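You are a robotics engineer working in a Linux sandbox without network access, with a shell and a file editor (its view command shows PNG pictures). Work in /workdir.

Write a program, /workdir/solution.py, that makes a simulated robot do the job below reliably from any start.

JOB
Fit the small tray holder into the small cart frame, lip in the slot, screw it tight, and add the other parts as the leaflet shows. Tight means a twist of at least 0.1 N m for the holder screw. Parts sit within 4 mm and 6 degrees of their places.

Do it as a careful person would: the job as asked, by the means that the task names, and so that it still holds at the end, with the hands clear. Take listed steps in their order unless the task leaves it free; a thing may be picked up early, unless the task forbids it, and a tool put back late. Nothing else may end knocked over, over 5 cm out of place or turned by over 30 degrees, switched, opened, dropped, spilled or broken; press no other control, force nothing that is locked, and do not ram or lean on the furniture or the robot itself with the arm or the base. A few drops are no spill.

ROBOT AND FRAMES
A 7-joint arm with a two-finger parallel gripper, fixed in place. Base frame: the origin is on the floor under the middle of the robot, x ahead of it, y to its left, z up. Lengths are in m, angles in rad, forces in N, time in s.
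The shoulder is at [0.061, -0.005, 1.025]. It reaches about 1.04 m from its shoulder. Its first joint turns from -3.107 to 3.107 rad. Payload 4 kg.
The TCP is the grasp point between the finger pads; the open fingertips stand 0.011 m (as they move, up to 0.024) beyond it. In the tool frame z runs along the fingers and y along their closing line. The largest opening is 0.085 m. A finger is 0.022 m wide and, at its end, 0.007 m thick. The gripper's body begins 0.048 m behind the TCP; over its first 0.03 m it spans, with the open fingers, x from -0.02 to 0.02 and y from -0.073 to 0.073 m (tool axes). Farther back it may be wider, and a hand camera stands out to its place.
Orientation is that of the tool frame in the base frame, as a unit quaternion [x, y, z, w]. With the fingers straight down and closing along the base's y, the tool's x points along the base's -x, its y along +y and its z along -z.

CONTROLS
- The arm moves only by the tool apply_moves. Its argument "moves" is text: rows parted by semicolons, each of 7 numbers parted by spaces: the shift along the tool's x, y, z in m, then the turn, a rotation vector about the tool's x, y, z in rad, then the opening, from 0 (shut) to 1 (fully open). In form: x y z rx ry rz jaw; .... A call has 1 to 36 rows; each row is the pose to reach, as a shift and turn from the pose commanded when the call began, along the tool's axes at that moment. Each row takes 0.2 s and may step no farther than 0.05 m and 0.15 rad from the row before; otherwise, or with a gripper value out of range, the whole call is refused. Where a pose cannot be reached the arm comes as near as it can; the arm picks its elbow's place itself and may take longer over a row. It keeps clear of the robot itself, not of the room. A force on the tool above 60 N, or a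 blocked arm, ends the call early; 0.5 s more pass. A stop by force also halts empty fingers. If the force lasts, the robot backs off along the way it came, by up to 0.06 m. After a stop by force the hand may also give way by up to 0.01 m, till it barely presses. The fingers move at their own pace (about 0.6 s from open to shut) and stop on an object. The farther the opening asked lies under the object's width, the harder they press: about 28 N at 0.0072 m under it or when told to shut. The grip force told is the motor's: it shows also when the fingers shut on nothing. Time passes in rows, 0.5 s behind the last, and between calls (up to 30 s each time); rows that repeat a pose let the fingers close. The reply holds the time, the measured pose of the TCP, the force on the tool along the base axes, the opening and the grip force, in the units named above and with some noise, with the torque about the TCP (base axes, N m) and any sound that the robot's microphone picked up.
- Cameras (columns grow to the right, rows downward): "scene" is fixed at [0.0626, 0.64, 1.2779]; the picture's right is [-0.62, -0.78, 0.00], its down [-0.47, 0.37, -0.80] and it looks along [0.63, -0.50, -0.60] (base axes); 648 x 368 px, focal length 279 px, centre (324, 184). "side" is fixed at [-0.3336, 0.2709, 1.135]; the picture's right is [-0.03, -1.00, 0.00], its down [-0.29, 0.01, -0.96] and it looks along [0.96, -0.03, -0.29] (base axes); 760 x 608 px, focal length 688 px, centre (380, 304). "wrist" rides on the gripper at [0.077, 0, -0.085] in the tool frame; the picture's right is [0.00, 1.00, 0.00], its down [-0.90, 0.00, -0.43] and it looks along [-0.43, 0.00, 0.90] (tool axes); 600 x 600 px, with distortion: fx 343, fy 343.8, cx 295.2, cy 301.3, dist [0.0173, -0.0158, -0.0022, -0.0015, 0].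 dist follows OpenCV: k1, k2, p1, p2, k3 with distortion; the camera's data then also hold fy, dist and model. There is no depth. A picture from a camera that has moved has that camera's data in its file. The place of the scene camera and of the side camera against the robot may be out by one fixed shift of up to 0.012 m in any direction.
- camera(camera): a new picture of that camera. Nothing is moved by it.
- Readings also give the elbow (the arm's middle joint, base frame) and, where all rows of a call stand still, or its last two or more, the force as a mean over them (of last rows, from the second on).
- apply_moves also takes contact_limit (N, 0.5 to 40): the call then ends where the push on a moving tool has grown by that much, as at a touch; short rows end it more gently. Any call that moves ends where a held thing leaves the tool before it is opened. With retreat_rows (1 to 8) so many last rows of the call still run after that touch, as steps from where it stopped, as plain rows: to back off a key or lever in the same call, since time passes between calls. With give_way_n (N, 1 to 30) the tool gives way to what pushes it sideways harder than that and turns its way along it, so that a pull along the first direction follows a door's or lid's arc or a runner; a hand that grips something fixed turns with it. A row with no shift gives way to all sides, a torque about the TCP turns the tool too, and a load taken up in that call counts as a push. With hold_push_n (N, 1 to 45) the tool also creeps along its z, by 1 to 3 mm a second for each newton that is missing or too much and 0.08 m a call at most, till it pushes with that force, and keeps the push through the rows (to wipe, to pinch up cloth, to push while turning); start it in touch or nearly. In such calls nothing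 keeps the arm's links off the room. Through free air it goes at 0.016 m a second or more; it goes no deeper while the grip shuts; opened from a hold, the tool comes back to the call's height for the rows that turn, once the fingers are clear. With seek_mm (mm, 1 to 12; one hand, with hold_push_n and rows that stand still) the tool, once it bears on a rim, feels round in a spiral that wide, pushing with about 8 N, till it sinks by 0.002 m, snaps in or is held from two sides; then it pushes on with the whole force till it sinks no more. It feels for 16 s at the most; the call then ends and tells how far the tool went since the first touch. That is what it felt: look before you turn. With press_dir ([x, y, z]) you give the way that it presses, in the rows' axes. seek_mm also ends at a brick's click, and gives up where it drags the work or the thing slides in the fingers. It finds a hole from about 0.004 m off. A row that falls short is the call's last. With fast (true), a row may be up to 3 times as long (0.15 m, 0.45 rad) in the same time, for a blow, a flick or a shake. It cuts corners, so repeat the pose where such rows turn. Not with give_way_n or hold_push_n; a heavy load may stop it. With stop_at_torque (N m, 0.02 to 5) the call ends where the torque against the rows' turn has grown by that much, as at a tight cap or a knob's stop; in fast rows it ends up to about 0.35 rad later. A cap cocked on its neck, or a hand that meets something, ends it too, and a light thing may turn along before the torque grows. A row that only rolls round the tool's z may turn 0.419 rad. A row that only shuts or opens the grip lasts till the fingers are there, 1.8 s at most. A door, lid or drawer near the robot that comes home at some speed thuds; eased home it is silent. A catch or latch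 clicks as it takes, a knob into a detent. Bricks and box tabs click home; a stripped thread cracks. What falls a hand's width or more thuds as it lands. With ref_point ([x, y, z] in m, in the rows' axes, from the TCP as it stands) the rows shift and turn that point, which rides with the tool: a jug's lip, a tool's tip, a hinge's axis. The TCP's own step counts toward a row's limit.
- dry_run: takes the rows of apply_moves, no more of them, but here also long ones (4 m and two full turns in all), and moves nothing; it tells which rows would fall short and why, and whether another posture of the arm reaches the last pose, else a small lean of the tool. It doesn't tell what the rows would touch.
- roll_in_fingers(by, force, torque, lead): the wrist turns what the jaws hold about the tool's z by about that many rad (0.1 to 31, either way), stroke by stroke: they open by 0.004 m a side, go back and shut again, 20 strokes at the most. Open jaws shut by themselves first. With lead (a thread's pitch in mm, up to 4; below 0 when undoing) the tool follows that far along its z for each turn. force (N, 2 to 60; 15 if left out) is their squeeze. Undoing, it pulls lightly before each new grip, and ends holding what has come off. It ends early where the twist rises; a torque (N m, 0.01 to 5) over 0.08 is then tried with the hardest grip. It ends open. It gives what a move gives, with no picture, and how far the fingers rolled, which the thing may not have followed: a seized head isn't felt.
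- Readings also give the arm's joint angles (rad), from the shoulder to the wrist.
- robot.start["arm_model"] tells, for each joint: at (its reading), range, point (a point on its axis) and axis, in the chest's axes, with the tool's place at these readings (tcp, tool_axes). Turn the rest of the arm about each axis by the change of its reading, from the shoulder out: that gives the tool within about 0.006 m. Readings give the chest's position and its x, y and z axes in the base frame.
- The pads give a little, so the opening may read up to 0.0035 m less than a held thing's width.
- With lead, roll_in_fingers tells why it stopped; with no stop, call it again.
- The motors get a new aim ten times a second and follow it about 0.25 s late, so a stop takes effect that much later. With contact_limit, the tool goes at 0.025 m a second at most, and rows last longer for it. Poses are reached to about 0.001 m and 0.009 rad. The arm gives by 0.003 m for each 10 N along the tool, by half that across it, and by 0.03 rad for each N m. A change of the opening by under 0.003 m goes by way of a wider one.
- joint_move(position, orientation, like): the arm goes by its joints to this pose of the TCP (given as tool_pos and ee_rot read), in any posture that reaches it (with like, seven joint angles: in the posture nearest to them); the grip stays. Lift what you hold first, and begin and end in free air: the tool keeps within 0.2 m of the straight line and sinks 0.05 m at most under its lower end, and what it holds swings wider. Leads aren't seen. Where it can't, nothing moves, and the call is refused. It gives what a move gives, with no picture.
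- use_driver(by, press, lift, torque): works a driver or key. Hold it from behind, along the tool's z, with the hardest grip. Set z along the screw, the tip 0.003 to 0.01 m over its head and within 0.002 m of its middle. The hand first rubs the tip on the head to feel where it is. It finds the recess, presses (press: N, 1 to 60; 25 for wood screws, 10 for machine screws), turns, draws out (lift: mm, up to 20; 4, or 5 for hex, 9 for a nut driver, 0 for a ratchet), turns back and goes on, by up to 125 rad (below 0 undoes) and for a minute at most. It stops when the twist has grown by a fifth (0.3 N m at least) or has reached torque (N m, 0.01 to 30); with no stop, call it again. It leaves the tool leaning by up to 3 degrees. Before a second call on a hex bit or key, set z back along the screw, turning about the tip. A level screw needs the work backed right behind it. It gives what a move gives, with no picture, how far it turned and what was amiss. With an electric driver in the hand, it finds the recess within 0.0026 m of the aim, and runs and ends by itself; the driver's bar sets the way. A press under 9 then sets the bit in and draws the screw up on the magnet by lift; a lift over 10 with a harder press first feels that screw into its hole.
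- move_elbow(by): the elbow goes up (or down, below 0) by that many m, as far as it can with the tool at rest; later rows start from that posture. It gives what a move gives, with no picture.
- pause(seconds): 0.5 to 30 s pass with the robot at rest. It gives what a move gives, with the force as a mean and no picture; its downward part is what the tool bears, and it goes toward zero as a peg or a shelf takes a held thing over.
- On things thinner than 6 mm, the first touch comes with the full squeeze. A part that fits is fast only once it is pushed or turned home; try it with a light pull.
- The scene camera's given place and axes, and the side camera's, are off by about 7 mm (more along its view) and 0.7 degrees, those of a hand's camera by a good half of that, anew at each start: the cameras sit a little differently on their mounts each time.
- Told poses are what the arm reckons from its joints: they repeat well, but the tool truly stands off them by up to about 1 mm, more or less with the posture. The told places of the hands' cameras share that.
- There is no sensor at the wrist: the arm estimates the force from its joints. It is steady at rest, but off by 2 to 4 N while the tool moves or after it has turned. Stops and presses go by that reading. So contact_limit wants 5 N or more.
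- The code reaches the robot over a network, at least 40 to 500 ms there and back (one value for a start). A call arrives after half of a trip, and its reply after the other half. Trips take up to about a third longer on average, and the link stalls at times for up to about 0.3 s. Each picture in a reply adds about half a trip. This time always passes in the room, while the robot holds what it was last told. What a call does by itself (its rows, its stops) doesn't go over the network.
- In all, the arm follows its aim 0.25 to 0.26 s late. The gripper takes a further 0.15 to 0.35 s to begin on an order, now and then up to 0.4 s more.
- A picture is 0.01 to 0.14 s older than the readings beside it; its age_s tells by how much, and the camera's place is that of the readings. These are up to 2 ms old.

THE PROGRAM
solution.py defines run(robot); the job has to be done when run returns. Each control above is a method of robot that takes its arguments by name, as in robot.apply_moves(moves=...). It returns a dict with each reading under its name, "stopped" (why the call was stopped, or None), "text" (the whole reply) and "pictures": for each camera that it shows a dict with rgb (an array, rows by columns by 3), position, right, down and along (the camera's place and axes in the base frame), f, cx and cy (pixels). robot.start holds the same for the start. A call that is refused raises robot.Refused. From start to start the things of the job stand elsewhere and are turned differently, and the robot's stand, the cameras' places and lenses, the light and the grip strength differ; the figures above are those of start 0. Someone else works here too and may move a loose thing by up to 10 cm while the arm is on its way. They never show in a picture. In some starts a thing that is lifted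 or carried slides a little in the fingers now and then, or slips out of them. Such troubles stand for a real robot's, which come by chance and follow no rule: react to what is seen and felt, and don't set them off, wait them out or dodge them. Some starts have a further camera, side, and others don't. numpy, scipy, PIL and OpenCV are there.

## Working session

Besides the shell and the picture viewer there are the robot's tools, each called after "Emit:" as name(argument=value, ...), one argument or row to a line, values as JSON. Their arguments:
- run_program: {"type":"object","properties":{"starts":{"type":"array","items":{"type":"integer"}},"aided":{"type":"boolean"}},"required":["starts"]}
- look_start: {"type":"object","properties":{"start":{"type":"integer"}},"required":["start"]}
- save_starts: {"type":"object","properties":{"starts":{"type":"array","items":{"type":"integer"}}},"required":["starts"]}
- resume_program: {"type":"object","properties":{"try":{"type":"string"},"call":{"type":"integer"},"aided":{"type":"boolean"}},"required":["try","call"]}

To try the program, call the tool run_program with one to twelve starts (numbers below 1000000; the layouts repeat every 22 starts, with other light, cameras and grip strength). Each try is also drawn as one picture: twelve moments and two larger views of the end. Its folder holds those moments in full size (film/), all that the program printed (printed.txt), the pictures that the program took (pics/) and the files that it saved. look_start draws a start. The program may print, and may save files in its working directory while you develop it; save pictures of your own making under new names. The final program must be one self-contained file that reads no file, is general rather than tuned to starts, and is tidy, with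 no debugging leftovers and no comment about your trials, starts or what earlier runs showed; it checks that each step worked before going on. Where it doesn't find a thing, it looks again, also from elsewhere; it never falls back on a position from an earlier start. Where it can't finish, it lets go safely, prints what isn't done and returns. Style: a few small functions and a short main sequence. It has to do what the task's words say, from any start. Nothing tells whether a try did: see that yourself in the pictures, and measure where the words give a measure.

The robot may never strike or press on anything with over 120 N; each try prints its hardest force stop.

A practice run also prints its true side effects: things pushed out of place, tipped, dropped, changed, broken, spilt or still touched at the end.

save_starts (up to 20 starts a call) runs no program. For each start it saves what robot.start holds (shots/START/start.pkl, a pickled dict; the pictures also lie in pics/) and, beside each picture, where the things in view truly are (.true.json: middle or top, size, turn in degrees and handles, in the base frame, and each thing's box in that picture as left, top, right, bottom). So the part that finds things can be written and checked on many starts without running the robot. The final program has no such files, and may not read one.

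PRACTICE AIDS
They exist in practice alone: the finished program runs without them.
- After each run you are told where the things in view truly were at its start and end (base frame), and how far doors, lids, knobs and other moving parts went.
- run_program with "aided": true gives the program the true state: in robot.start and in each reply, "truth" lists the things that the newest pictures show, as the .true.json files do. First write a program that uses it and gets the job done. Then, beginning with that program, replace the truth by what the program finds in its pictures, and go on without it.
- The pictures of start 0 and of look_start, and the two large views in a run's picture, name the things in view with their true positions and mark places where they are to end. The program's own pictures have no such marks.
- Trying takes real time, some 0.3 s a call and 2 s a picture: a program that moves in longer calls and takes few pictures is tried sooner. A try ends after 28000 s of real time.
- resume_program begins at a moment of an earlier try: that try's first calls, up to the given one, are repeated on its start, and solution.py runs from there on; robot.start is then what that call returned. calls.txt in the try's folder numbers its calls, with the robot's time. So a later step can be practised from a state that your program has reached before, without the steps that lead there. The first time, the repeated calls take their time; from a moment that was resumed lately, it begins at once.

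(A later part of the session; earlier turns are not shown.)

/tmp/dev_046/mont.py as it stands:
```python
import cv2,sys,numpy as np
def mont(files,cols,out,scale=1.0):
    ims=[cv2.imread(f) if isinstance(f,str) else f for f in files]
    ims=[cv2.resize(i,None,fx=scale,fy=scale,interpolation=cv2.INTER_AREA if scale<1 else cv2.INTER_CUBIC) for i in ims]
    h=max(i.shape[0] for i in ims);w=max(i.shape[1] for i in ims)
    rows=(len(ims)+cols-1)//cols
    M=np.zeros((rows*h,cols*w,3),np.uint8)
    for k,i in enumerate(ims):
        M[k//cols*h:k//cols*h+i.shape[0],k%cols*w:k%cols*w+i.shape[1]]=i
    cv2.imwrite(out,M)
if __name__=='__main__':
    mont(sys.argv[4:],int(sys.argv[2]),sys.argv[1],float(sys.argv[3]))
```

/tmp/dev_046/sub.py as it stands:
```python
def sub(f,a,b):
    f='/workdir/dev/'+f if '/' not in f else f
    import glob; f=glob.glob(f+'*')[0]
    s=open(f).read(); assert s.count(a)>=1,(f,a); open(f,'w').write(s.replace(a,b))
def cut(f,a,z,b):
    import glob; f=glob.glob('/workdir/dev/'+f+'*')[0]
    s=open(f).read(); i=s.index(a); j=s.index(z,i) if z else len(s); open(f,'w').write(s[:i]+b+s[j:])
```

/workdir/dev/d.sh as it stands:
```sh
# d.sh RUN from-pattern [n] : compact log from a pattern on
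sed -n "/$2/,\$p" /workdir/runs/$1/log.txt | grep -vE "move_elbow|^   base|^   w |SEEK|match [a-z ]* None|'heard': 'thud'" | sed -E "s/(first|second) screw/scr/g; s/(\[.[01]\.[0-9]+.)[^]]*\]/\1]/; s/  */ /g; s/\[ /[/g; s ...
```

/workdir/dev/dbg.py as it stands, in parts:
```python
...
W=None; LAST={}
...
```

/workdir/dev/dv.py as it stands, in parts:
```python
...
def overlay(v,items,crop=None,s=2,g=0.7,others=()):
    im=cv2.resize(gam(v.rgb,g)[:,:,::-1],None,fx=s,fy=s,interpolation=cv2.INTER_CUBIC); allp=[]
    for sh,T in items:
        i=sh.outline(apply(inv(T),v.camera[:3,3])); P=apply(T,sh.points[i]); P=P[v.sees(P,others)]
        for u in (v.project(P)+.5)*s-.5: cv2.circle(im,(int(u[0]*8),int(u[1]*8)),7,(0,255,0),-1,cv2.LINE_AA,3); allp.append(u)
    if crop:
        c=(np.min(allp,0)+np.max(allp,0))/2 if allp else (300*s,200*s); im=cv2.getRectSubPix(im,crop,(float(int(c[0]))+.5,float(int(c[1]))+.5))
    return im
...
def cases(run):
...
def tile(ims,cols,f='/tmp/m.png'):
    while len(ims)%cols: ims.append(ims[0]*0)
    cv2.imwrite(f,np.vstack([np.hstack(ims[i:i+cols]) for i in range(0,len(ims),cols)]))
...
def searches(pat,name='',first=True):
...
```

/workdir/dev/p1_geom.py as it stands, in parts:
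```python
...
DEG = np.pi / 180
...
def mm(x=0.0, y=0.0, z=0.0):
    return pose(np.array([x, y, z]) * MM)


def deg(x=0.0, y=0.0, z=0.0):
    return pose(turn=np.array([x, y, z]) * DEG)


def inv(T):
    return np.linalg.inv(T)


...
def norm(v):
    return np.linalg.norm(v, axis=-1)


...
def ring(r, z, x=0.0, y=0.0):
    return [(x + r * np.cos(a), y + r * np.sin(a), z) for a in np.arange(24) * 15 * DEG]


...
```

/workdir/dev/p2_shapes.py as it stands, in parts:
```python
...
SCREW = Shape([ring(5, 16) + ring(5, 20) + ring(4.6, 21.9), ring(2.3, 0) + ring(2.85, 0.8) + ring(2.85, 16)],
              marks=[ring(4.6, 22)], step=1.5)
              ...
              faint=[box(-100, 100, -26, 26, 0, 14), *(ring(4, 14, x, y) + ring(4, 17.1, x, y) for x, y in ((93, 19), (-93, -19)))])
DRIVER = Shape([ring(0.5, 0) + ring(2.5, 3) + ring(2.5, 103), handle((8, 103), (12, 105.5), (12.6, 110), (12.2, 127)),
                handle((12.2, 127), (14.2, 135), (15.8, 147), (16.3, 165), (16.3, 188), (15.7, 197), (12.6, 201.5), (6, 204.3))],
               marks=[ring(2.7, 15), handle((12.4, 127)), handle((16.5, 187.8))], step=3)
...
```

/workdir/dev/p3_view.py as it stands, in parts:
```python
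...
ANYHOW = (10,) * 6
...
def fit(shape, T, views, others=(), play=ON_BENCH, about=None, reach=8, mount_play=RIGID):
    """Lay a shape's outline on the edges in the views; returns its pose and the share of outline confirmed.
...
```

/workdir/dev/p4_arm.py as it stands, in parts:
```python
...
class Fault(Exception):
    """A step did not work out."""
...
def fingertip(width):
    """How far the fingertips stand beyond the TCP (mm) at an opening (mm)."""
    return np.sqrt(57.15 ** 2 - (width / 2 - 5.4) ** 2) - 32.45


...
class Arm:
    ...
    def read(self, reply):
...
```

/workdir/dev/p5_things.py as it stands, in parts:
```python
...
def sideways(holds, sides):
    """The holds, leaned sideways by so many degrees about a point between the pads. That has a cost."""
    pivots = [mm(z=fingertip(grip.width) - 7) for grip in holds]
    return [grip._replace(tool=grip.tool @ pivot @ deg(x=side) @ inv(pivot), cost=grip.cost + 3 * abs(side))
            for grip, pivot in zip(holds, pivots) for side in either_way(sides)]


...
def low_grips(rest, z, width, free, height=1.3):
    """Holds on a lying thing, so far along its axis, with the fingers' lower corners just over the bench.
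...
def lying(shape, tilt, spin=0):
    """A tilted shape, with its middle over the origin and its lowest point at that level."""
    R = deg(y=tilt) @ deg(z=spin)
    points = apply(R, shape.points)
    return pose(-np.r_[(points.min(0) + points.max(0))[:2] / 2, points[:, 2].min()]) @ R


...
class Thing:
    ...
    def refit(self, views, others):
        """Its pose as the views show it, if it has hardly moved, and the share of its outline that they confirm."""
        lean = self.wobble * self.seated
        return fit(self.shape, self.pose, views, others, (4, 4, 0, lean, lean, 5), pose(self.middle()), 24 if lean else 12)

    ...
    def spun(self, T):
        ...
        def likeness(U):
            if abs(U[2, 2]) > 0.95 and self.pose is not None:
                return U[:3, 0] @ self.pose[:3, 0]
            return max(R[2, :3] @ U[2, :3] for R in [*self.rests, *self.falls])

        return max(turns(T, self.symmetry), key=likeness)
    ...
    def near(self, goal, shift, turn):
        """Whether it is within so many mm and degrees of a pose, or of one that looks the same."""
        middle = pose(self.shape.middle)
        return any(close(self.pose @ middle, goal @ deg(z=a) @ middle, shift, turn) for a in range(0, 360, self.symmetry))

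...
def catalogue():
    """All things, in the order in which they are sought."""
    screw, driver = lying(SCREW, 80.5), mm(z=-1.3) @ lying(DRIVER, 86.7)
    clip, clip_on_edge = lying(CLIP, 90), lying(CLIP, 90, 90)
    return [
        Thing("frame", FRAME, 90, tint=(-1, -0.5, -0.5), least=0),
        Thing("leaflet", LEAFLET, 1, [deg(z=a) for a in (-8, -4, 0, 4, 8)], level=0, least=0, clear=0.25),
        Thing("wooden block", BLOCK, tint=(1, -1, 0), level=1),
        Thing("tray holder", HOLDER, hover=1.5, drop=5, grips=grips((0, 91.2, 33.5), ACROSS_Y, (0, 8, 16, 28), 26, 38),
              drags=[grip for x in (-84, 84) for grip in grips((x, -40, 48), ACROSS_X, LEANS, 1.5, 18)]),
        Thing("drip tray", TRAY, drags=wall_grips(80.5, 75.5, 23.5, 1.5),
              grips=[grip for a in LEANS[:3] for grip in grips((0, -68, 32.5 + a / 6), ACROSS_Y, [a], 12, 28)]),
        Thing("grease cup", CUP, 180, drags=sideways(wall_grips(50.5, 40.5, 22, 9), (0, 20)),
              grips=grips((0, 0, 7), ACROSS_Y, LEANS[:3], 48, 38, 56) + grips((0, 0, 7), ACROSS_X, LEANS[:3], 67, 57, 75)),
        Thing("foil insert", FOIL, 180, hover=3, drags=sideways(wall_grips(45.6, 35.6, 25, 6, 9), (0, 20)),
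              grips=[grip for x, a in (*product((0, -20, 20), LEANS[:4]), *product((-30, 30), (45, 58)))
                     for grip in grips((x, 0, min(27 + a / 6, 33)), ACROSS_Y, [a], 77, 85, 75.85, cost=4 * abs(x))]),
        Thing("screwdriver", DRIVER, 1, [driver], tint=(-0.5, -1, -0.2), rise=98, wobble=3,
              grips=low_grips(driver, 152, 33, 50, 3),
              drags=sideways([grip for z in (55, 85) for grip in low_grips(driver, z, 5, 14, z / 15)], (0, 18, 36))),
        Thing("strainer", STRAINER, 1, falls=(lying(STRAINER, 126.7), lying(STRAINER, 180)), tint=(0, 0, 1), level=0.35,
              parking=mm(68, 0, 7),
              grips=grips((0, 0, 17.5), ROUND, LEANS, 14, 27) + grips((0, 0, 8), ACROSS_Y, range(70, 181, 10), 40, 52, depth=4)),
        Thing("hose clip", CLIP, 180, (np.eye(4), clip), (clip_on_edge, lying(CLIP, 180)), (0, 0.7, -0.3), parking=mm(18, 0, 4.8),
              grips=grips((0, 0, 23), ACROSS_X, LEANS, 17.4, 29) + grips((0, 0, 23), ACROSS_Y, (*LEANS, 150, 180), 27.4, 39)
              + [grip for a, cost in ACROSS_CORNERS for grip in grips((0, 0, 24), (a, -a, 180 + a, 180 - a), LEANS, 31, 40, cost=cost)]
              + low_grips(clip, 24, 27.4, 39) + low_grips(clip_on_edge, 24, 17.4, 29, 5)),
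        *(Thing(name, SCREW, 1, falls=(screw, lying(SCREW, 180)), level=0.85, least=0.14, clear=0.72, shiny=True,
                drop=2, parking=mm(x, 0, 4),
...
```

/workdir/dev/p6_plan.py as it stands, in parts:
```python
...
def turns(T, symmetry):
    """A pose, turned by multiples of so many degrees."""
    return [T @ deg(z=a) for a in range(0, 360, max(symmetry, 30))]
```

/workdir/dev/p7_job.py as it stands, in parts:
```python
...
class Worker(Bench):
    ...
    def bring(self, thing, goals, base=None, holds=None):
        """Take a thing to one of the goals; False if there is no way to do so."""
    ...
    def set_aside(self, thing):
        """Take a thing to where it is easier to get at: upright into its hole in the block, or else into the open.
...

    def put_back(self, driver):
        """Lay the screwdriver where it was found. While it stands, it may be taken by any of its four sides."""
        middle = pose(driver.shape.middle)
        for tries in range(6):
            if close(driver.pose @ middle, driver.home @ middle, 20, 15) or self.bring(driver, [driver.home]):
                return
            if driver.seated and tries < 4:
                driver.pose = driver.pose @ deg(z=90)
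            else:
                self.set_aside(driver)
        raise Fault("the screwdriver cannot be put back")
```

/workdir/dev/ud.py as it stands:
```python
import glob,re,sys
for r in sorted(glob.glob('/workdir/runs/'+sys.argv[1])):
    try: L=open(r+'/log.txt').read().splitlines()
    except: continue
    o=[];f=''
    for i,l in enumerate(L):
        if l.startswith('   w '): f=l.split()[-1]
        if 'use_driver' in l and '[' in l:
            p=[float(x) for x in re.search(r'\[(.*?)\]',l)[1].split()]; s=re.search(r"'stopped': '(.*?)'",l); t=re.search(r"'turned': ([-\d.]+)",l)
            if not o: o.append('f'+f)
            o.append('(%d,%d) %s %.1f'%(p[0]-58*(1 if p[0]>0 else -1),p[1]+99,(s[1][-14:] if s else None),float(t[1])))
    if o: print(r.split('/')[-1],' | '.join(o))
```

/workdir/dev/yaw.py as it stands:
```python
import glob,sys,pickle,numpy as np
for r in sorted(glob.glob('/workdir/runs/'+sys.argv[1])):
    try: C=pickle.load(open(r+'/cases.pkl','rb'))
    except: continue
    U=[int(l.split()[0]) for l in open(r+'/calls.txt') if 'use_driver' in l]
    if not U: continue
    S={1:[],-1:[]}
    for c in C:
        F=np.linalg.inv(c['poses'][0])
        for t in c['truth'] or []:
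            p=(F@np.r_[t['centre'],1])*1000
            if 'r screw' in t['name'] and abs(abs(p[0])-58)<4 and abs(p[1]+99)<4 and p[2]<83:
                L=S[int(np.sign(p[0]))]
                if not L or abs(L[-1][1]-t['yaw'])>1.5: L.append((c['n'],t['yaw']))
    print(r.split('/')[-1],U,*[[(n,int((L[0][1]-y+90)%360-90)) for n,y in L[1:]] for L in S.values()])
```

```bash
cd /workdir; mkdir -p bak070; cp dev/p*.py bak070/; python dev/ud.py '070_*' | cut -c1-200; python dev/yaw.py '070_*' | cut -c1-200; sh dev/d.sh 070_start150 "@197" 48 170
```

```text
070_start145 f20.9 | (-1,0) wist has grown 0.3 | (-3,0) wist has grown 0.9
070_start146 f36.6 | (-6,0) wist has grown 1.3 | (-1,-3) wist has grown 0.3
070_start147 f44.6 | (-3,2) wist has grown 0.9 | (-3,-2) wist has grown 0.3
070_start148 f32.3 | (0,-1) wist has grown 0.3 | (0,-2) wist has grown 0.3
070_start149 f28.2 | (-1,0) wist has grown 0.6 | (-2,1) wist has grown 0.3
070_start150 f33.2 | (-1,-1) wist has grown 0.3 | (-2,0) wist has grown 0.6
070_start151 f32.6 | (0,-2) wist has grown 0.3 | (-6,-2) ound no recess 2.1 | (1,0) wist has grown 0.3
070_start152 f19.8 | (0,-1) wist has grown 0.3 | (0,1) wist has grown 0.7
070_start153 f32.9 | (0,-1) wist has grown 0.4 | (-2,-2) wist has grown 0.3
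070_start154 f22.4 | (0,-2) wist has grown 0.3 | (-6,4) ound no recess 0.7 | (-1,7) ound no recess 3.7 | (-7,4) eft its recess 6.0 | (1,4) wist has grown 1.9
070_start155 f32.7 | (-1,-1) wist has grown 0.3 | (-4,-3) wist has grown 0.6
070_start156 f30.6 | (-3,0) wist has grown 1.7 | (0,-1) wist has grown 0.3
070_start145 [214, 223] [(219, 33)] [(226, 37)]
070_start146 [202, 210] [(206, 35)] [(215, 39)]
070_start147 [258, 266] [(262, 33)] [(269, 41)]
070_start148 [276, 283] [(279, 32)] [(286, 43)]
070_start149 [230, 238] [(234, 40)] [(241, 38)]
070_start150 [375, 385] [(381, 39)] [(389, 41)]
070_start151 [223, 231, 273] [(227, 37)] [(233, 191), (277, 230)]
070_start152 [302, 310] [(306, 35)] [(315, 39)]
070_start153 [236, 243] [(239, 38)] [(247, 39)]
070_start154 [349, 357, 364, 372, 378] [(353, 41)] [(359, 35), (366, 37), (382, 49)]
070_start155 [436, 444] [(440, 36)] [(448, 43)]
070_start156 [305, 313] [(309, 129)] [(317, 40)]
 @197 apply_moves [-461 -65 89] [-0.9,] 0 {stopped: the held thing left the tool; the commande}
 @197 FAULT the held thing fell 
 @198 FAULT the screwdriver left the fingers 
 @198 hold screwdriver w0 [0.08] [-0 -0 0 0 -0 -0] TRUE d[21 5 -40] t101
 match screwdriver [-461 91 4] y-80 t86 0.75/0.43 alt [-156 -246 4] y-177 t86 0.26/0.35 TRUE d[2 1 1] t101
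 match screwdriver [-461 91 4] y-80 t86 0.75/0.43 alt [-156 -246 4] y-177 t86 0.26/0.35 TRUE d[2 1 1] t101
 @207 pick screwdriver [-461 91 4] y-80 t86 [-29 0 -0] w 33
 @210 confirm screwdriver 0.48 [-461 91 4] y-80 t86 TRUE d[2 1 1] t101
 @210 FAULT the screwdriver is not where it was 
 match screwdriver [-461 91 4] y-80 t86 0.73/0.43 alt [-152 -255 4] y180 t86 0.26/0.38 TRUE d[3 1 1] t101
 match screwdriver [-461 91 4] y-80 t86 0.73/0.43 alt [-152 -255 4] y180 t86 0.26/0.38 TRUE d[3 1 1] t101
 @218 pick screwdriver [-461 91 4] y-80 t86 [-29 0 -0] w 33
 @221 confirm screwdriver 0.51 [-461 91 4] y-80 t86 TRUE d[3 1 1] t101
 @221 FAULT the screwdriver is not where it was 
 match screwdriver [-461 91 4] y-80 t86 0.73/0.43 alt [-351 -240 4] y-5 t86 0.28/0.38 TRUE d[3 1 1] t101
 match screwdriver [-461 91 4] y-80 t86 0.73/0.43 alt [-351 -240 4] y-5 t86 0.28/0.38 TRUE d[3 1 1] t101
 @230 pick screwdriver [-461 91 4] y-80 t86 [-29 0 -0] w 33
 @233 confirm screwdriver 0.47 [-461 91 4] y-80 t86 TRUE d[3 1 1] t101
 @233 FAULT the screwdriver is not where it was 
 match screwdriver [-461 90 4] y-80 t86 0.74/0.42 alt [-350 -241 4] y-5 t86 0.26/0.37 TRUE d[3 2 1] t101
 match screwdriver [-461 90 4] y-80 t86 0.74/0.42 alt [-350 -241 4] y-5 t86 0.26/0.37 TRUE d[3 2 1] t101
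 @241 pick screwdriver [-461 90 4] y-80 t86 [-29 0 -15] w 33
 @244 confirm screwdriver 0.45 [-461 90 4] y-80 t86 TRUE d[3 2 1] t101
 @244 FAULT the screwdriver is not where it was 
 match screwdriver [-461 91 4] y-80 t86 0.74/0.42 alt [-350 -240 4] y-5 t86 0.28/0.37 TRUE d[3 1 1] t101
 match screwdriver [-461 91 4] y-80 t86 0.74/0.42 alt [-350 -240 4] y-5 t86 0.28/0.37 TRUE d[3 1 1] t101
 @253 pick screwdriver [-461 91 4] y-80 t86 [-29 -0 -15] w 33
 @256 confirm screwdriver 0.48 [-461 91 4] y-80 t86 TRUE d[3 1 1] t101
 @256 FAULT the screwdriver is not where it was 
 match screwdriver [-461 91 4] y-80 t86 0.70/0.43 alt [-151 -256 4] y179 t86 0.27/0.38 TRUE d[3 1 1] t101
 match screwdriver [-461 91 4] y-80 t86 0.70/0.43 alt [-151 -256 4] y179 t86 0.27/0.38 TRUE d[3 1 1] t101
 @264 pick screwdriver [-461 91 4] y-80 t86 [-29 -0 -15] w 33
 @267 confirm screwdriver 0.48 [-461 91 4] y-80 t86 TRUE d[3 1 1] t101
 @267 FAULT the screwdriver is not where it was 
 match screwdriver [-461 91 4] y-80 t86 0.73/0.42 alt [-249 -241 4] y-175 t86 0.23/0.39 TRUE d[3 2 1] t101
 match screwdriver [-461 91 4] y-80 t86 0.73/0.42 alt [-249 -241 4] y-175 t86 0.23/0.39 TRUE d[3 2 1] t101
 @276 pick screwdriver [-461 91 4] y-80 t86 [-29 0 15] w 33
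 @279 confirm screwdriver 0.57 [-461 90 4] y-80 t86 TRUE d[2 2 1] t101
 @287 hold screwdriver w29 [0.71] [0 -0 0 -0 -0 0] TRUE d[2 0 0] t100
 @287 over [-409 86 4] y-110 t86 [-62 0 16]
 @289 hold screwdriver w29 [0.68] [-0 -0 0 -0 -0 0] TRUE d[3 0 0] t101
 @292 apply_moves [-465 -57 59] [-0.7,] 0 {stopped: force
 @293 apply_moves [-466 -57 59] [0.5, -0.5, 3] 0 {stopped: force
 @295 apply_moves [-466 -58 57] [-1.1,] 0 {stopped: force
 @296 apply_moves [-465 -58 57] [0.2, -0.4, -0] 0 {stopped: force
 @298 apply_moves [-464 -58 57] [0.4, 0.3, 1] 0 {stopped: force
 @299 apply_moves [-464 -58 57] [0.1, 0.0, 0] 0 {stopped: force
 @301 apply_moves [-467 -57 57] [0.4, -0.9, 0] 0 {stopped: force
```

```bash
cd /workdir; sh dev/d.sh 070_start150 "@301" 60 150 | grep -v "stopped: force" | head -24; cat > /tmp/t.py <<'E'
exec(open('/workdir/dev/dv.py').read())
S=searches('070_start150','driver')
c=S[0]; V=c.views(); T=c.match[0]; ims=[overlay(v,[(DRIVER,T)],crop=(400,500),s=2) for v in V]
L=[q for q in cases('070_start150') if q.n==210]; V2=V+[L[0].view()]
for spin in (0,45,90):
    U,s=fit(DRIVER,T@deg(z=spin),V,c.others,ANYHOW,reach=16); W=inv(c.F)@U; print(spin,s,W[:3,3]*1000,np.arccos(W[2,2])/DEG,np.arctan2(U[2,1],-U[2,0])/DEG, fit(DRIVER,U,V2[-1:],c.others,reach=12)[1])
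ims+=[overlay(v,[(DRIVER,U)],crop=(400,500),s=2) for v in V[:2]]+[cv2.resize(overlay(V2[-1],[(DRIVER,T)],s=1)[:,60:540],(400,500))]
tile(ims,3)
E
python /tmp/t.py
```

```text
 @331 FAULT the screwdriver left the fingers 
 @331 hold screwdriver w0 [0.17] [-0 -0 -0 -0 0 -0] TRUE d[-0 -3 -97] t101
 match screwdriver [-422 87 4] y-105 t86 0.74/0.42 alt [-152 -255 4] y180 t86 0.23/0.37 TRUE d[3 0 1] t101
 match screwdriver [-422 87 4] y-105 t86 0.74/0.42 alt [-152 -255 4] y180 t86 0.23/0.37 TRUE d[3 0 1] t101
 @339 pick screwdriver [-422 87 4] y-105 t86 [-56 -0 42] w 33
 @343 confirm screwdriver 0.61 [-421 87 4] y-105 t86 TRUE d[2 -0 1] t101
 @352 hold screwdriver w29 [0.79] [-3 -2 0 -1 -0 0] TRUE d[-0 -2 -0] t91
 @352 over [106 0 0] y180 t0 [-58 -1 -44]
 @354 hold screwdriver w29 [0.76] [0 -0 -0 -0 -0 -0] TRUE d[-1 -2 -0] t86
 release at [106 0 1] y-180 t0.1
 @360 confirm screwdriver 0.62 [112 0 0] y180 t3 TRUE d[-0] t85
 @361 pick screwdriver [112 0 0] y180 t3 [-59 -1 4] w 33
 @364 confirm screwdriver 0.68 [110 -2 0] y179 t3 TRUE d[-0] t85
 @371 hold screwdriver w30 [0.73] [3 -1 -0 -0 -0 2] TRUE d[3 -0 0] t86
 @373 hold screwdriver w30 [0.78] [-0 0 -0 0 0 1] TRUE d[4 -0 1] t86
 @375 use_driver [56 -100 267] [2.7, 1.4, -0] 0.03 {stopped: the twist has grown, turned: 0.349}
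 @381 hold screwdriver w30 [0.79] [-1 0 -1 0 0 -0] TRUE d[3 1 2] t86
 @383 hold screwdriver w30 [0.72] [1 -0 1 -0 -1 1] TRUE d[3 1 0] t86
 @385 use_driver [-60 -99 267] [-0.8,] 0.03 {stopped: the twist has grown, turned: 0.593}
 @389 hold screwdriver w30 [0.79] [1 0 1 0 -0 5] TRUE d[0 -2 0] t86
 @391 hold screwdriver w30 [0.75] [-0 -0 -0 -0 0 2] TRUE d[0 -2 0] t87
 @391 over [105 0 0] y-180 t0 [-71 -0 1]
 @393 hold screwdriver w30 [0.74] [-0 0 -0 0 0 1] TRUE d[0 -2 0] t87
 release at [106 -0 -0] y-180 t0.3
0 0.7206537890044576 [-461.22   91.15    4.81] 86.7222328981553 -0.08921854854155091 0.4583333333333333
45 0.970193740685544 [-461.3    91.14    4.73] 86.58978163864188 92.71249018844568 0.8802395209580839
90 0.9672619047619048 [-461.3    91.14    4.75] 86.58117681133494 93.31940856849499 0.874251497005988
```

View /tmp/m.png

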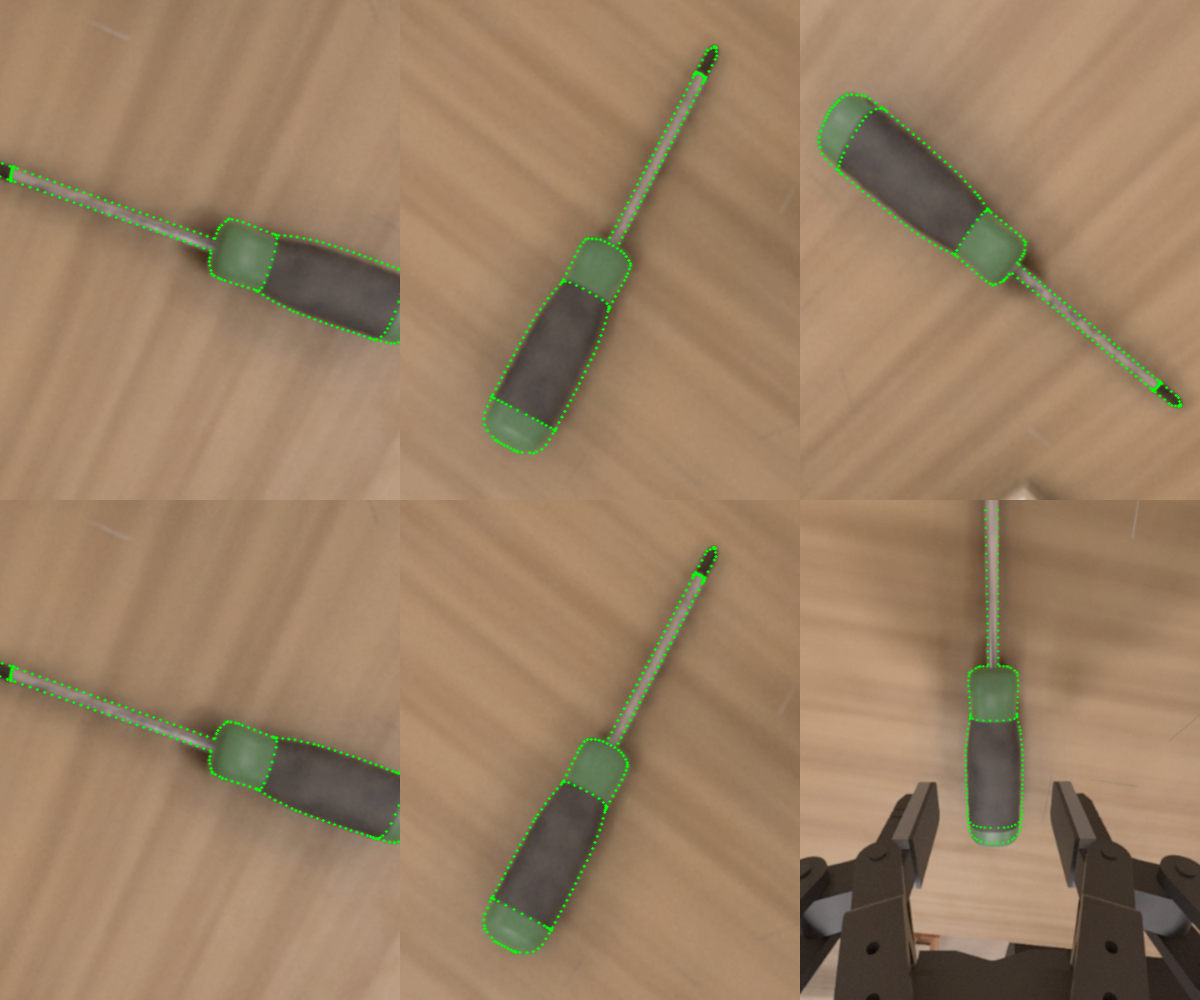

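```bash
cd /workdir; sed -n '/@287 hold/,/@331 hold/p' runs/070_start150/log.txt | tr -s ' ' | cut -c1-190 | head -40; sed -n 286,296p runs/070_start150/calls.txt | tr '\n' ';'; ls runs/070_start150/film | head -20
```

```text
 @287 hold screwdriver w29.5 ['0.71', '0.77', '0.82', '0.53', '0.74', '0.72', '0.74', '0.70', '0.56', '0.60', '0.80', '0.70', '0.71', '0.74', '0.74', '0.62', '0.80', '0.77', '0.80', '0.78'] 
 @287 over [-409. 86.1 4.7] y-110 t86.7 roll/lean [-62. 0. 16.]
 @289 hold screwdriver w29.5 ['0.68', '0.71', '0.82', '0.56', '0.73', '0.75', '0.69', '0.70', '0.53', '0.61', '0.83', '0.69', '0.70', '0.76', '0.75', '0.68', '0.75', '0.79', '0.75', '0.78'] 
 @292 apply_moves [-465.5 -57.8 59.7] [-0.7, 0.4, 0.0] 0.0 {'stopped': 'stopped in row 9: the force on the tool changed by as much a'}
 @293 apply_moves [-466. -57.8 59.7] [0.5, -0.5, 3.3] 0.0 {'stopped': 'stopped in row 4: the force on the tool changed by as much a'}
 @295 apply_moves [-466.7 -58.8 57.9] [-1.1, 1.0, 2.0] 0.0 {'stopped': 'stopped in row 5: the force on the tool changed by as much a'}
 @296 apply_moves [-465.9 -58.2 57.7] [0.2, -0.4, -0.6] 0.0 {'stopped': 'stopped in row 4: the force on the tool changed by as much a'}
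 @298 apply_moves [-464.4 -58.6 57.8] [0.4, 0.3, 1.1] 0.0 {'stopped': 'stopped in row 5: the force on the tool changed by as much a'}
 @299 apply_moves [-464.5 -58.6 57.8] [0.1, 0.0, 0.0] 0.0 {'stopped': 'stopped in row 4: the force on the tool changed by as much a'}
 @301 apply_moves [-467.5 -57. 57.8] [0.4, -0.9, 0.6] 0.0 {'stopped': 'stopped in row 5: the force on the tool changed by as much a'}
 @302 apply_moves [-467.5 -57. 57.8] [-0.1, 1.6, 0.9] 0.0 {'stopped': 'stopped in row 4: the force on the tool changed by as much a'}
 @304 apply_moves [-465.1 -59.1 58.1] [-0.5, 0.0, 2.2] 0.0 {'stopped': 'stopped in row 5: the force on the tool changed by as much a'}
 @305 apply_moves [-465.6 -59. 58.1] [-0.5, -0.3, -1.1] 0.0 {'stopped': 'stopped in row 4: the force on the tool changed by as much a'}
 @307 apply_moves [-464.5 -56.7 57.8] [0.1, -0.5, 1.3] 0.0 {'stopped': 'stopped in row 5: the force on the tool changed by as much a'}
 @308 apply_moves [-464.5 -56.7 57.8] [0.6, 2.0, 1.0] 0.0 {'stopped': 'stopped in row 4: the force on the tool changed by as much a'}
 @310 apply_moves [-467.1 -57.6 57.6] [0.5, 0.0, 1.4] 0.0 {'stopped': 'stopped in row 5: the force on the tool changed by as much a'}
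 @311 apply_moves [-467.3 -57.9 57.6] [-0.5, 0.5, -0.1] 0.0 {'stopped': 'stopped in row 4: the force on the tool changed by as much a'}
 @313 apply_moves [-463.9 -59.3 58. ] [0.3, -2.2, 1.6] 0.0 {'stopped': 'stopped in row 5: the force on the tool changed by as much a'}
 @314 apply_moves [-464. -59.3 57.9] [-0.5, 1.5, -0.4] 0.0 {'stopped': 'stopped in row 4: the force on the tool changed by as much a'}
 @316 apply_moves [-466.4 -55.2 57.5] [-1.6, -0.1, 0.9] 0.0 {'stopped': 'stopped in row 5: the force on the tool changed by as much a'}
 @317 apply_moves [-467.2 -54.8 57.8] [0.9, -0.6, 0.1] 0.0 {'stopped': 'stopped in row 4: the force on the tool changed by as much a'}
 @319 apply_moves [-465.7 -61.3 57.9] [1.6, -0.8, 1.0] 0.0 {'stopped': 'stopped in row 5: the force on the tool changed by as much a'}
 @320 apply_moves [-465.6 -61.3 57.9] [-1.7, 0.2, 0.5] 0.0 {'stopped': 'stopped in row 4: the force on the tool changed by as much a'}
 @322 apply_moves [-463.8 -56.8 58. ] [1.0, -1.5, 0.2] 0.0 {'stopped': 'stopped in row 7: the force on the tool changed by as much a'}
 @323 apply_moves [-463.5 -56.8 58. ] [0.7, -0.4, 1.0] 0.0 {'stopped': 'stopped in row 3: the force on the tool changed by as much a'}
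 @325 apply_moves [-468.8 -57.3 58. ] [-1.1, -1.9, 1.0] 0.0 {'stopped': 'stopped in row 6: the force on the tool changed by as much a'}
 @326 apply_moves [-468.4 -56.9 58. ] [-0.8, -0.3, 0.8] 0.0 {'stopped': 'stopped in row 4: the force on the tool changed by as much a'}
 @328 apply_moves [-463.7 -61.1 58.1] [0.8, -0.4, 1.1] 0.0 {'stopped': 'stopped in row 6: the force on the tool changed by as much a'}
 @329 apply_moves [-464.3 -60.9 58.1] [-2.0, -0.1, -0.4] 0.0 {'stopped': 'stopped in row 4: the force on the tool changed by as much a'}
 @331 FAULT the screwdriver left the fingers 
 @331 hold screwdriver w0.0 ['0.17', '0.24', '0.34', '0.17', '0.17', '0.30', '0.31', '0.18', '0.17', '0.28', '0.17', '0.27', '0.20', '0.20', '0.21', '0.19', '0.27', '0.22', '0.23', '0.20'] [
286 1087.9 s move_elbow;287 1088.3 s camera;288 1091.6 s apply_moves;289 1092.0 s camera;290 1094.5 s apply_moves;291 1100.6 s apply_moves;292 1103.3 s apply_moves;293 1105.1 s apply_moves;294 1106.6 s apply_moves;295 1108.5 s apply_moves;296 1110.2 s apply_moves;00_0s.png
01_46s.png
02_81s.png
03_156s.png
04_232s.png
05_386s.png
06_541s.png
07_830s.png
08_1159s.png
09_1429s.png
10_1678s.png
11_1945s.png
```

```bash
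cd /workdir; cat > /tmp/t.py <<'E'
exec(open('/workdir/dev/dv.py').read())
src=open('/workdir/dev/p2_shapes.py').read(); src=src[src.index('DRIVER ='):src.index('LEAFLET')]
D0=DRIVER
def handle(*sections): return [(0.955 * r * x / k, 0.955 * r * y / k, z) for r, z in sections for x, y, _ in ring(1, 0) for k in [np.linalg.norm((x, y), 2.9)]]
exec(src); D1=DRIVER
for run in sys.argv[1:]:
    o=[]
    for c in cases(run):
        if c.name!='screwdriver': continue
        v=c.view(); R=[]
        for D in (D0,D1):
            DRIVER=D; c.thing.shape=D; c.thing.pose=c.T; c.thing.seated=c.T[2,2]>.9
            if c.kind=='confirm': R.append(c.thing.refit([v],c.others))
            else:
                pads=c.at@mm(z=fingertip(c.width)-5); R.append(fit(D,c.T,[v],c.others,(D.radius*20,.5,3,1,6,3),pads))
        o.append('%s%s %d>%d %.1f'%(c.kind[0],'U' if c.T[2,2]>.9 else 'L',R[0][1]*100,R[1][1]*100,norm((R[0][0]-R[1][0])[:2,3])*1000))
    print(run,'|'.join(o),flush=True)
E
python /tmp/t.py 070_start150 070_start149 070_start147 > /tmp/o0 & python /tmp/t.py 070_start154 070_start153 070_start146 > /tmp/o1; wait; cat /tmp/o0 /tmp/o1
```

```text
070_start150 cL 93>85 0.2|hL 53>51 2.1|hL 94>94 0.5|hL 96>94 0.5|hL 7>8 2.2|cL 47>80 0.2|cL 50>83 0.2|cL 47>87 0.0|cL 45>75 1.2|cL 47>80 1.2|cL 47>79 0.8|cL 56>86 0.1|hL 71>92 0.1|hL 68>93 0.1|hL 16>19 0.3|cL 61>84 0.0|hU 78>79 0.0|hU 76>79 0.1|cU 62>67 1.3|cU 68>73 1.7|hU 73>88 0.7|hU 77>88 0.6|hU 79>94 3.0|hU 72>87 0.4|hU 79>85 0.2|hU 74>81 0.1|hU 74>75 0.9|cU 59>73 3.3|cU 59>77 0.6|hL 65>74 0.1|hL 83>88 0.1|cL 64>82 0.0|cL 57>85 0.2|hL 13>13 1.1|cL 94>80 0.2|hL 89>87 0.9|hL 87>85 0.9|cL 90>77 0.1
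070_start149 cL 94>92 0.1|hU 86>88 0.1|hU 82>83 1.4|cU 85>87 0.6|cU 86>84 1.8|hU 90>86 0.1|hU 85>82 0.4|hU 87>79 0.8|hU 86>81 0.5|hU 90>80 0.0|hU 93>87 0.3|cU 85>83 2.6|cU 87>85 0.7|hL 95>95 0.3|hL 91>93 0.2|cL 97>89 0.0
070_start147 cL 96>89 0.0|hU 89>92 0.1|hU 92>92 0.1|cU 96>89 0.7|cU 83>82 0.8|hU 94>90 0.0|hU 94>88 0.4|hU 95>92 0.1|hU 88>84 0.6|hU 81>85 1.1|hU 85>85 0.3|cU 87>85 0.5|cU 93>91 0.6|hL 86>90 0.2|hL 85>88 0.2|cL 95>88 0.1
070_start154 cL 91>77 0.2|hL 94>94 0.8|hL 94>94 0.9|cL 95>77 0.1|cL 93>86 0.1|hL 1>0 1.0|cL 91>71 0.2|hL 85>85 0.8|hL 86>85 0.8|cL 94>80 0.2|cL 97>89 0.1|hU 85>89 0.2|hU 86>88 0.1|cU 86>81 0.7|cU 80>78 1.1|hU 94>88 0.1|hU 89>86 1.0|hU 89>90 0.8|hU 94>87 0.5|hU 79>85 2.2|hU 93>88 0.1|hU 79>86 0.7|hU 92>92 0.4|hU 69>72 0.2|hU 89>84 0.6|hU 95>90 0.3|hU 92>91 0.5|hU 96>92 0.4|cU 84>83 0.7|cU 84>87 1.5|hL 8>6 0.3|cL 60>85 0.4|hL 84>89 1.2|hL 82>87 1.1|cL 69>91 0.4
070_start153 cL 96>82 0.3|hL 91>89 0.8|hL 90>91 0.8|cL 92>77 0.2|cL 92>83 0.1|hU 90>89 0.3|hU 91>88 0.2|cU 89>87 0.1|cU 64>72 2.0|hU 91>87 0.0|hU 93>89 0.4|hU 86>83 0.4|hU 90>87 0.2|hU 88>88 1.1|hU 89>85 0.8|hU 92>86 0.3|cU 72>69 0.5|cU 83>82 3.9|hL 87>88 0.1|hL 95>97 0.1|cL 88>72 0.1|cL 96>85 0.1|hL 87>84 0.8|hL 87>84 0.9|cL 95>79 0.2
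070_start146 cL 90>93 0.0|hU 73>82 0.2|hU 82>81 0.2|cU 96>94 0.9|cU 85>93 1.8|hU 93>85 0.2|hU 88>84 0.3|hU 90>83 0.3|hU 85>81 0.3|hU 86>86 0.2|hU 92>87 0.0|cU 78>81 1.2|cU 93>88 0.3|hL 89>90 0.3|hL 89>89 0.3|cL 96>90 0.0
```

```bash
cd /workdir; cat > /tmp/e.py <<'E'
exec(open('/workdir/dev/sub.py').read())
sub('p5','''    screw, driver = lying(SCREW, 80.5), mm(z=-1.3) @ lying(DRIVER, 86.7)
''','''    screw, sides = lying(SCREW, 80.5), turns(mm(z=-1.3) @ lying(DRIVER, 86.7), 90)
''')
sub('p5','''        Thing("screwdriver", DRIVER, 1, [driver], tint=(-0.5, -1, -0.2), rise=98, wobble=3,
              grips=low_grips(driver, 152, 33, 50, 3),
              drags=sideways([grip for z in (55, 85) for grip in low_grips(driver, z, 5, 14, z / 15)], (0, 18, 36))),
''','''        Thing("screwdriver", DRIVER, 1, sides[:1], sides[1:2], tint=(-0.5, -1, -0.2), rise=98, wobble=3,
              grips=[grip for T in sides for grip in low_grips(T, 152, 33, 50, 3)],
              drags=sideways([grip for T, z in product(sides[:2], (55, 85)) for grip in low_grips(T, z, 5, 14, z / 15)], (0, 18, 36))),
''')
sub('p5','''            return max(R[2, :3] @ U[2, :3] for R in [*self.rests, *self.falls])
''','''            return max(R[2, :3] @ U[2, :3] for R in [*self.rests, *self.falls]).round(4)
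''')
cut('p7','''    def put_back(self, driver):''','''        raise Fault("the screwdriver cannot be put back")''','''    def put_back(self, driver):
        """Lay the screwdriver where it was found, if need be on another of its four sides."""
        for _ in range(4):
            if driver.near(driver.home, 20, 20) or self.bring(driver, [driver.home]) or self.bring(driver, turns(driver.home, 90)):
                return
            self.set_aside(driver)
''')
E
cat dev/sub.py; python /tmp/e.py; tail -n 12 dev/p7_job.py
```

```text
def sub(f,a,b):
    f='/workdir/dev/'+f if '/' not in f else f
    import glob; f=glob.glob(f+'*')[0]
    s=open(f).read(); assert s.count(a)>=1,(f,a); open(f,'w').write(s.replace(a,b))
def cut(f,a,z,b):
    import glob; f=glob.glob('/workdir/dev/'+f+'*')[0]
    s=open(f).read(); i=s.index(a); j=s.index(z,i) if z else len(s); open(f,'w').write(s[:i]+b+s[j:])
                self.loose.pop()
            self.place([stand], self.frame)

    def put_back(self, driver):
        """Lay the screwdriver where it was found, if need be on another of its four sides."""
        for _ in range(4):
            if driver.near(driver.home, 20, 20) or self.bring(driver, [driver.home]) or self.bring(driver, turns(driver.home, 90)):
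                return
            self.set_aside(driver)
        raise Fault("the screwdriver cannot be put back")
```

```bash
cd /workdir; sh dev/d.sh 070_start155 "@87 " 34 170; echo; sed -n '/@29[0-9] /p' runs/070_start146/log.txt | cut -c1-330; echo; sh dev/d.sh 070_start156 "@40[0-9] " 16 150; echo; sh dev/d.sh 070_start151 "== lay in" 22 150
```

```text
 @87 apply_moves [-154 -1 182] [1.1, 1.0, -1] 0 {stopped: the held thing left the tool; the command}
 @87 FAULT the held thing left the tool; the commanded pose is now the measured one 
 @88 FAULT the tray holder left the fingers 
 @88 hold tray holder w0 [0.14] [0 0 0 0 -0 -0] TRUE d[-132 20 -99] t27
 match tray holder [-190 -5 20] y75 t23 0.88/0.30 alt [-187 -6 0] y76 t0 0.35/0.23 TRUE d[1] t24
 @98 FAULT the hand cannot get at the tray holder 
 match scr [-137 -67 0] y91 t0 0.91/0.36 alt [-199 68 16] y-78 t80 0.74/0.34 TRUE d[0] t0
 @105 FAULT the hand cannot get at the scr 
 match tray holder [-190 -5 19] y75 t23 0.86/0.30 alt [-180 -7 0] y-103 t0 0.25/0.22 TRUE d[1 -0 0] t24
 @113 FAULT the hand cannot get at the tray holder 
 match screwdriver [-494 22 4] y-65 t86 0.95/0.45 alt [-366 -255 4] y114 t86 0.27/0.36 TRUE d[1 -0 4] t0
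 @120 pick screwdriver [-494 22 4] y-65 t86 [-18 -0 0] w 33
 @123 confirm screwdriver 0.82 [-493 22 4] y-65 t86 TRUE d[0 0 4] t0
 @127 apply_moves [-429 -115 65] [-2.0, -2.1, -3] 0 {stopped: the held thing left the tool; the command}
 @127 FAULT the held thing fell 
 @128 FAULT the screwdriver left the fingers 
 @128 hold screwdriver w0 [0.29] [48 0 -1 -1 -6 3] TRUE d[1 -0 1] t22
 match screwdriver [-494 21 4] y-64 t86 0.95/0.44 alt [-364 -256 4] y113 t86 0.27/0.36 TRUE d[1 0 4] t22
 @137 pick screwdriver [-494 21 4] y-64 t86 [-16 -0 0] w 33
 @140 confirm screwdriver 0.91 [-493 20 4] y-64 t86 TRUE d[0 0 4] t22
 @144 apply_moves [-425 -115 85] [-0.3,] 0 {stopped: the held thing left the tool; the command}
 @144 FAULT the held thing fell 
 @145 FAULT the screwdriver left the fingers 
 @145 hold screwdriver w0 [0.03] [0 -0 0 -0 -0 0] TRUE d[-35 -19 -61] t157
 match screwdriver [-509 10 4] y-75 t86 0.94/0.46 alt [-454 -186 4] y101 t86 0.27/0.46 TRUE d[0] t157
 @154 pick screwdriver [-509 10 4] y-75 t86 [-33 0 -0] w 33
 @157 confirm screwdriver 0.89 [-509 9 4] y-75 t86 TRUE d[-0] t157
 @164 hold screwdriver w33 [0.87] [-1 0 -0 -0 -0 -0] TRUE d[0 -1 -4] t159
 @164 over [-555 -16 4] y-45 t86 [-1 -1 0]
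 @166 hold screwdriver w33 [0.90] [0 0 -0 -0 -0 -0] TRUE d[0 -1 -4] t160
 release at [-555 -15 7] y-46 t86.7
 @174 confirm screwdriver 0.89 [-554 -16 4] y-45 t86 TRUE d[0] t157
 match screwdriver [-555 -15 4] y-45 t86 0.99/0.46 alt [-410 -162 4] y139 t86 0.24/0.46 TRUE d[0] t157
 match tray holder [-190 -5 19] y75 t23 0.85/0.30 alt [-185 -6 0] y77 t0 0.28/0.22 TRUE d[0] t24

    @293 SHORT [-0.5, 1.41, 2.03, 1.37, 1.65, -2.05, -3.06] {'out of reach, approached as far as the arm can': 'row 4 (row 4: joint 6, 7 at its end (1 is at the shoulder); short by 0.029 m and 0.07 rad)'}
  @294 REFUSED joint_move it found no way there; nothing moved
    @295 SHORT [-0.31, 1.09, 2.05, 1.44, 2.04, -2.06, -3.06] {'out of reach, approached as far as the arm can': 'row 2 (row 2: joint 6, 7 at its end (1 is at the shoulder); short by 0.035 m and 0.087 rad)'}
    @296 move_elbow [155.6 -42.3 307.6] [-0.7, -0.1, -2.7] 0.0125 {'out of reach, approached as far as the arm can': 'row 1'}
    @297 SHORT [-0.3, 1.1, 2.06, 1.46, 2.04, -2.05, -3.06] {'out of reach, approached as far as the arm can': 'row 1 (row 1: joint 6, 7 at its end (1 is at the shoulder); short by 0.03 m and 0.07 rad)'}
    @298 SHORT [-0.29, 1.1, 2.06, 1.47, 2.04, -2.04, -3.06] {'out of reach, approached as far as the arm can': 'row 1 (row 1: joint 6, 7 at its end (1 is at the shoulder); short by 0.029 m and 0.07 rad)'}
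    @299 SHORT [-0.28, 1.11, 2.06, 1.48, 2.04, -2.04, -3.07] {'out of reach, approached as far as the arm can': 'row 1 (row 1: joint 6, 7 at its end (1 is at the shoulder); short by 0.029 m and 0.07 rad)'}
  @299 FAULT a pose is out of reach ([-0.28, 1.11, 2.06, 1.48, 2.04, -2.04, -3.07], 'clock: 1056.3\ntool_pos: [0.3055, -0.3799, 1.0382]\nee_rot: [-0.572, 0.82, -0.008, -0.002]\nft_force: [-2.1, -1.9, -2.1]\nwrist_torque: [0.22, -0.09, 0.09]\ngrip_width: 0.0125\ngripper_force: 36.3\njoint angles: [-0.279, 1.107, 2.065, 1.485, 2.0
END calls 383 cpu 63 ['@294 refused joint_move', '@299 a pose is out of reach']

 @400 confirm foil insert 0.97 [435 -136 -0] y104 t0 TRUE d[0 0 -0] t0
 release at [436 -136 0] y74 t0.2
 @410 confirm foil insert 0.37 [435 -136 0] y74 t0 TRUE d[4 -1 -0] t0
 @411 FAULT the foil insert does not sit as it should 
 match foil insert [439 -137 0] y84 t0 0.91/0.57 alt [613 -56 0] y92 t0 0.10/0.47 TRUE d[0] t0
 @419 pick foil insert [439 -137 0] y84 t0 [57 -0 30] w 77
 @424 confirm foil insert 0.96 [440 -138 0] y84 t0 TRUE d[-0 0 -0] t0
 @432 hold foil insert w76 [0.98] [0 -0 -3 -0 0 -0] TRUE d[-0 0 0] t0
 @432 over [0 1 21] y-0 t0 [-63 0 30]
 @434 hold foil insert w76 [0.96] [-0 -0 0 -0 -0 -0] TRUE d[0 0 0] t0
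 release at [0 0 24] y-0 t0.2
 @439 confirm foil insert 0.96 [0 1 21] y-0 t0 TRUE d[0 0 0] t0
== lay on the drip tray @440 t=1388 cpu=77
 @440 pick drip tray [269 -3 0] y-3 t0 [-42 0 0] w 12
 @443 confirm drip tray 0.88 [268 -3 0] y-3 t0 TRUE d[0 0 0] t0
 @450 hold drip tray w12 [0.93] [0 -0 -0 -0 -0 -0] TRUE d[0 0 0] t0

== lay in the foil insert @354 t=1276 cpu=76
 @354 pick foil insert [444 -132 0] y144 t0 [-68 -0 45] w 77
 @357 confirm foil insert 0.97 [444 -132 0] y144 t0 TRUE d[1 -2 -0] t0
 @364 FAULT the foil insert left the fingers 
 @364 hold foil insert w76 [0.20] [0 -0 0 -0 -0 0] TRUE d[-23 1 -31] t47
 match foil insert [386 -142 0] y-180 t0 0.92/0.55 alt [619 -330 0] y-180 t0 0.25/0.59 TRUE d[0] t0
 @372 pick foil insert [386 -142 0] y-180 t0 [-30 0 10] w 77
 @375 confirm foil insert 0.96 [386 -142 0] y-180 t0 TRUE d[0 -1 -0] t0
 @382 hold foil insert w76 [0.97] [0 0 -0 0 -0 0] TRUE d[0 -0 0] t0
 @382 over [0] y-180 t0 [-64 1 10]
 @384 hold foil insert w76 [0.99] [0 0 -0 -0 -0 0] TRUE d[1 -0 0] t1
 release at [0] y180 t0.2
 @389 confirm foil insert 0.97 [-0 2 21] y180 t0 TRUE d[1] t0
== lay on the drip tray @390 t=1358 cpu=79
 @390 pick drip tray [345 139 0] y-26 t0 [11 0 30] w 1.5
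 @395 confirm drip tray 0.99 [345 139 0] y-26 t0 TRUE d[1 -0 0] t0
 release at [305 100 0] y4 t0.1
 @405 confirm drip tray 1.00 [304 100 0] y4 t0 TRUE d[1 -0 0] t0
 match drip tray [304 101 0] y5 t0 0.95/0.54 TRUE d[1] t0
 @419 pick drip tray [304 101 0] y5 t0 [-40 0 20] w 12
 @424 confirm drip tray 0.95 [304 101 0] y5 t0 TRUE d[0 -0 0] t0
 @431 hold drip tray w12 [0.98] [0 0 -0 0 0 -0] TRUE d[1 -1 0] t0
```

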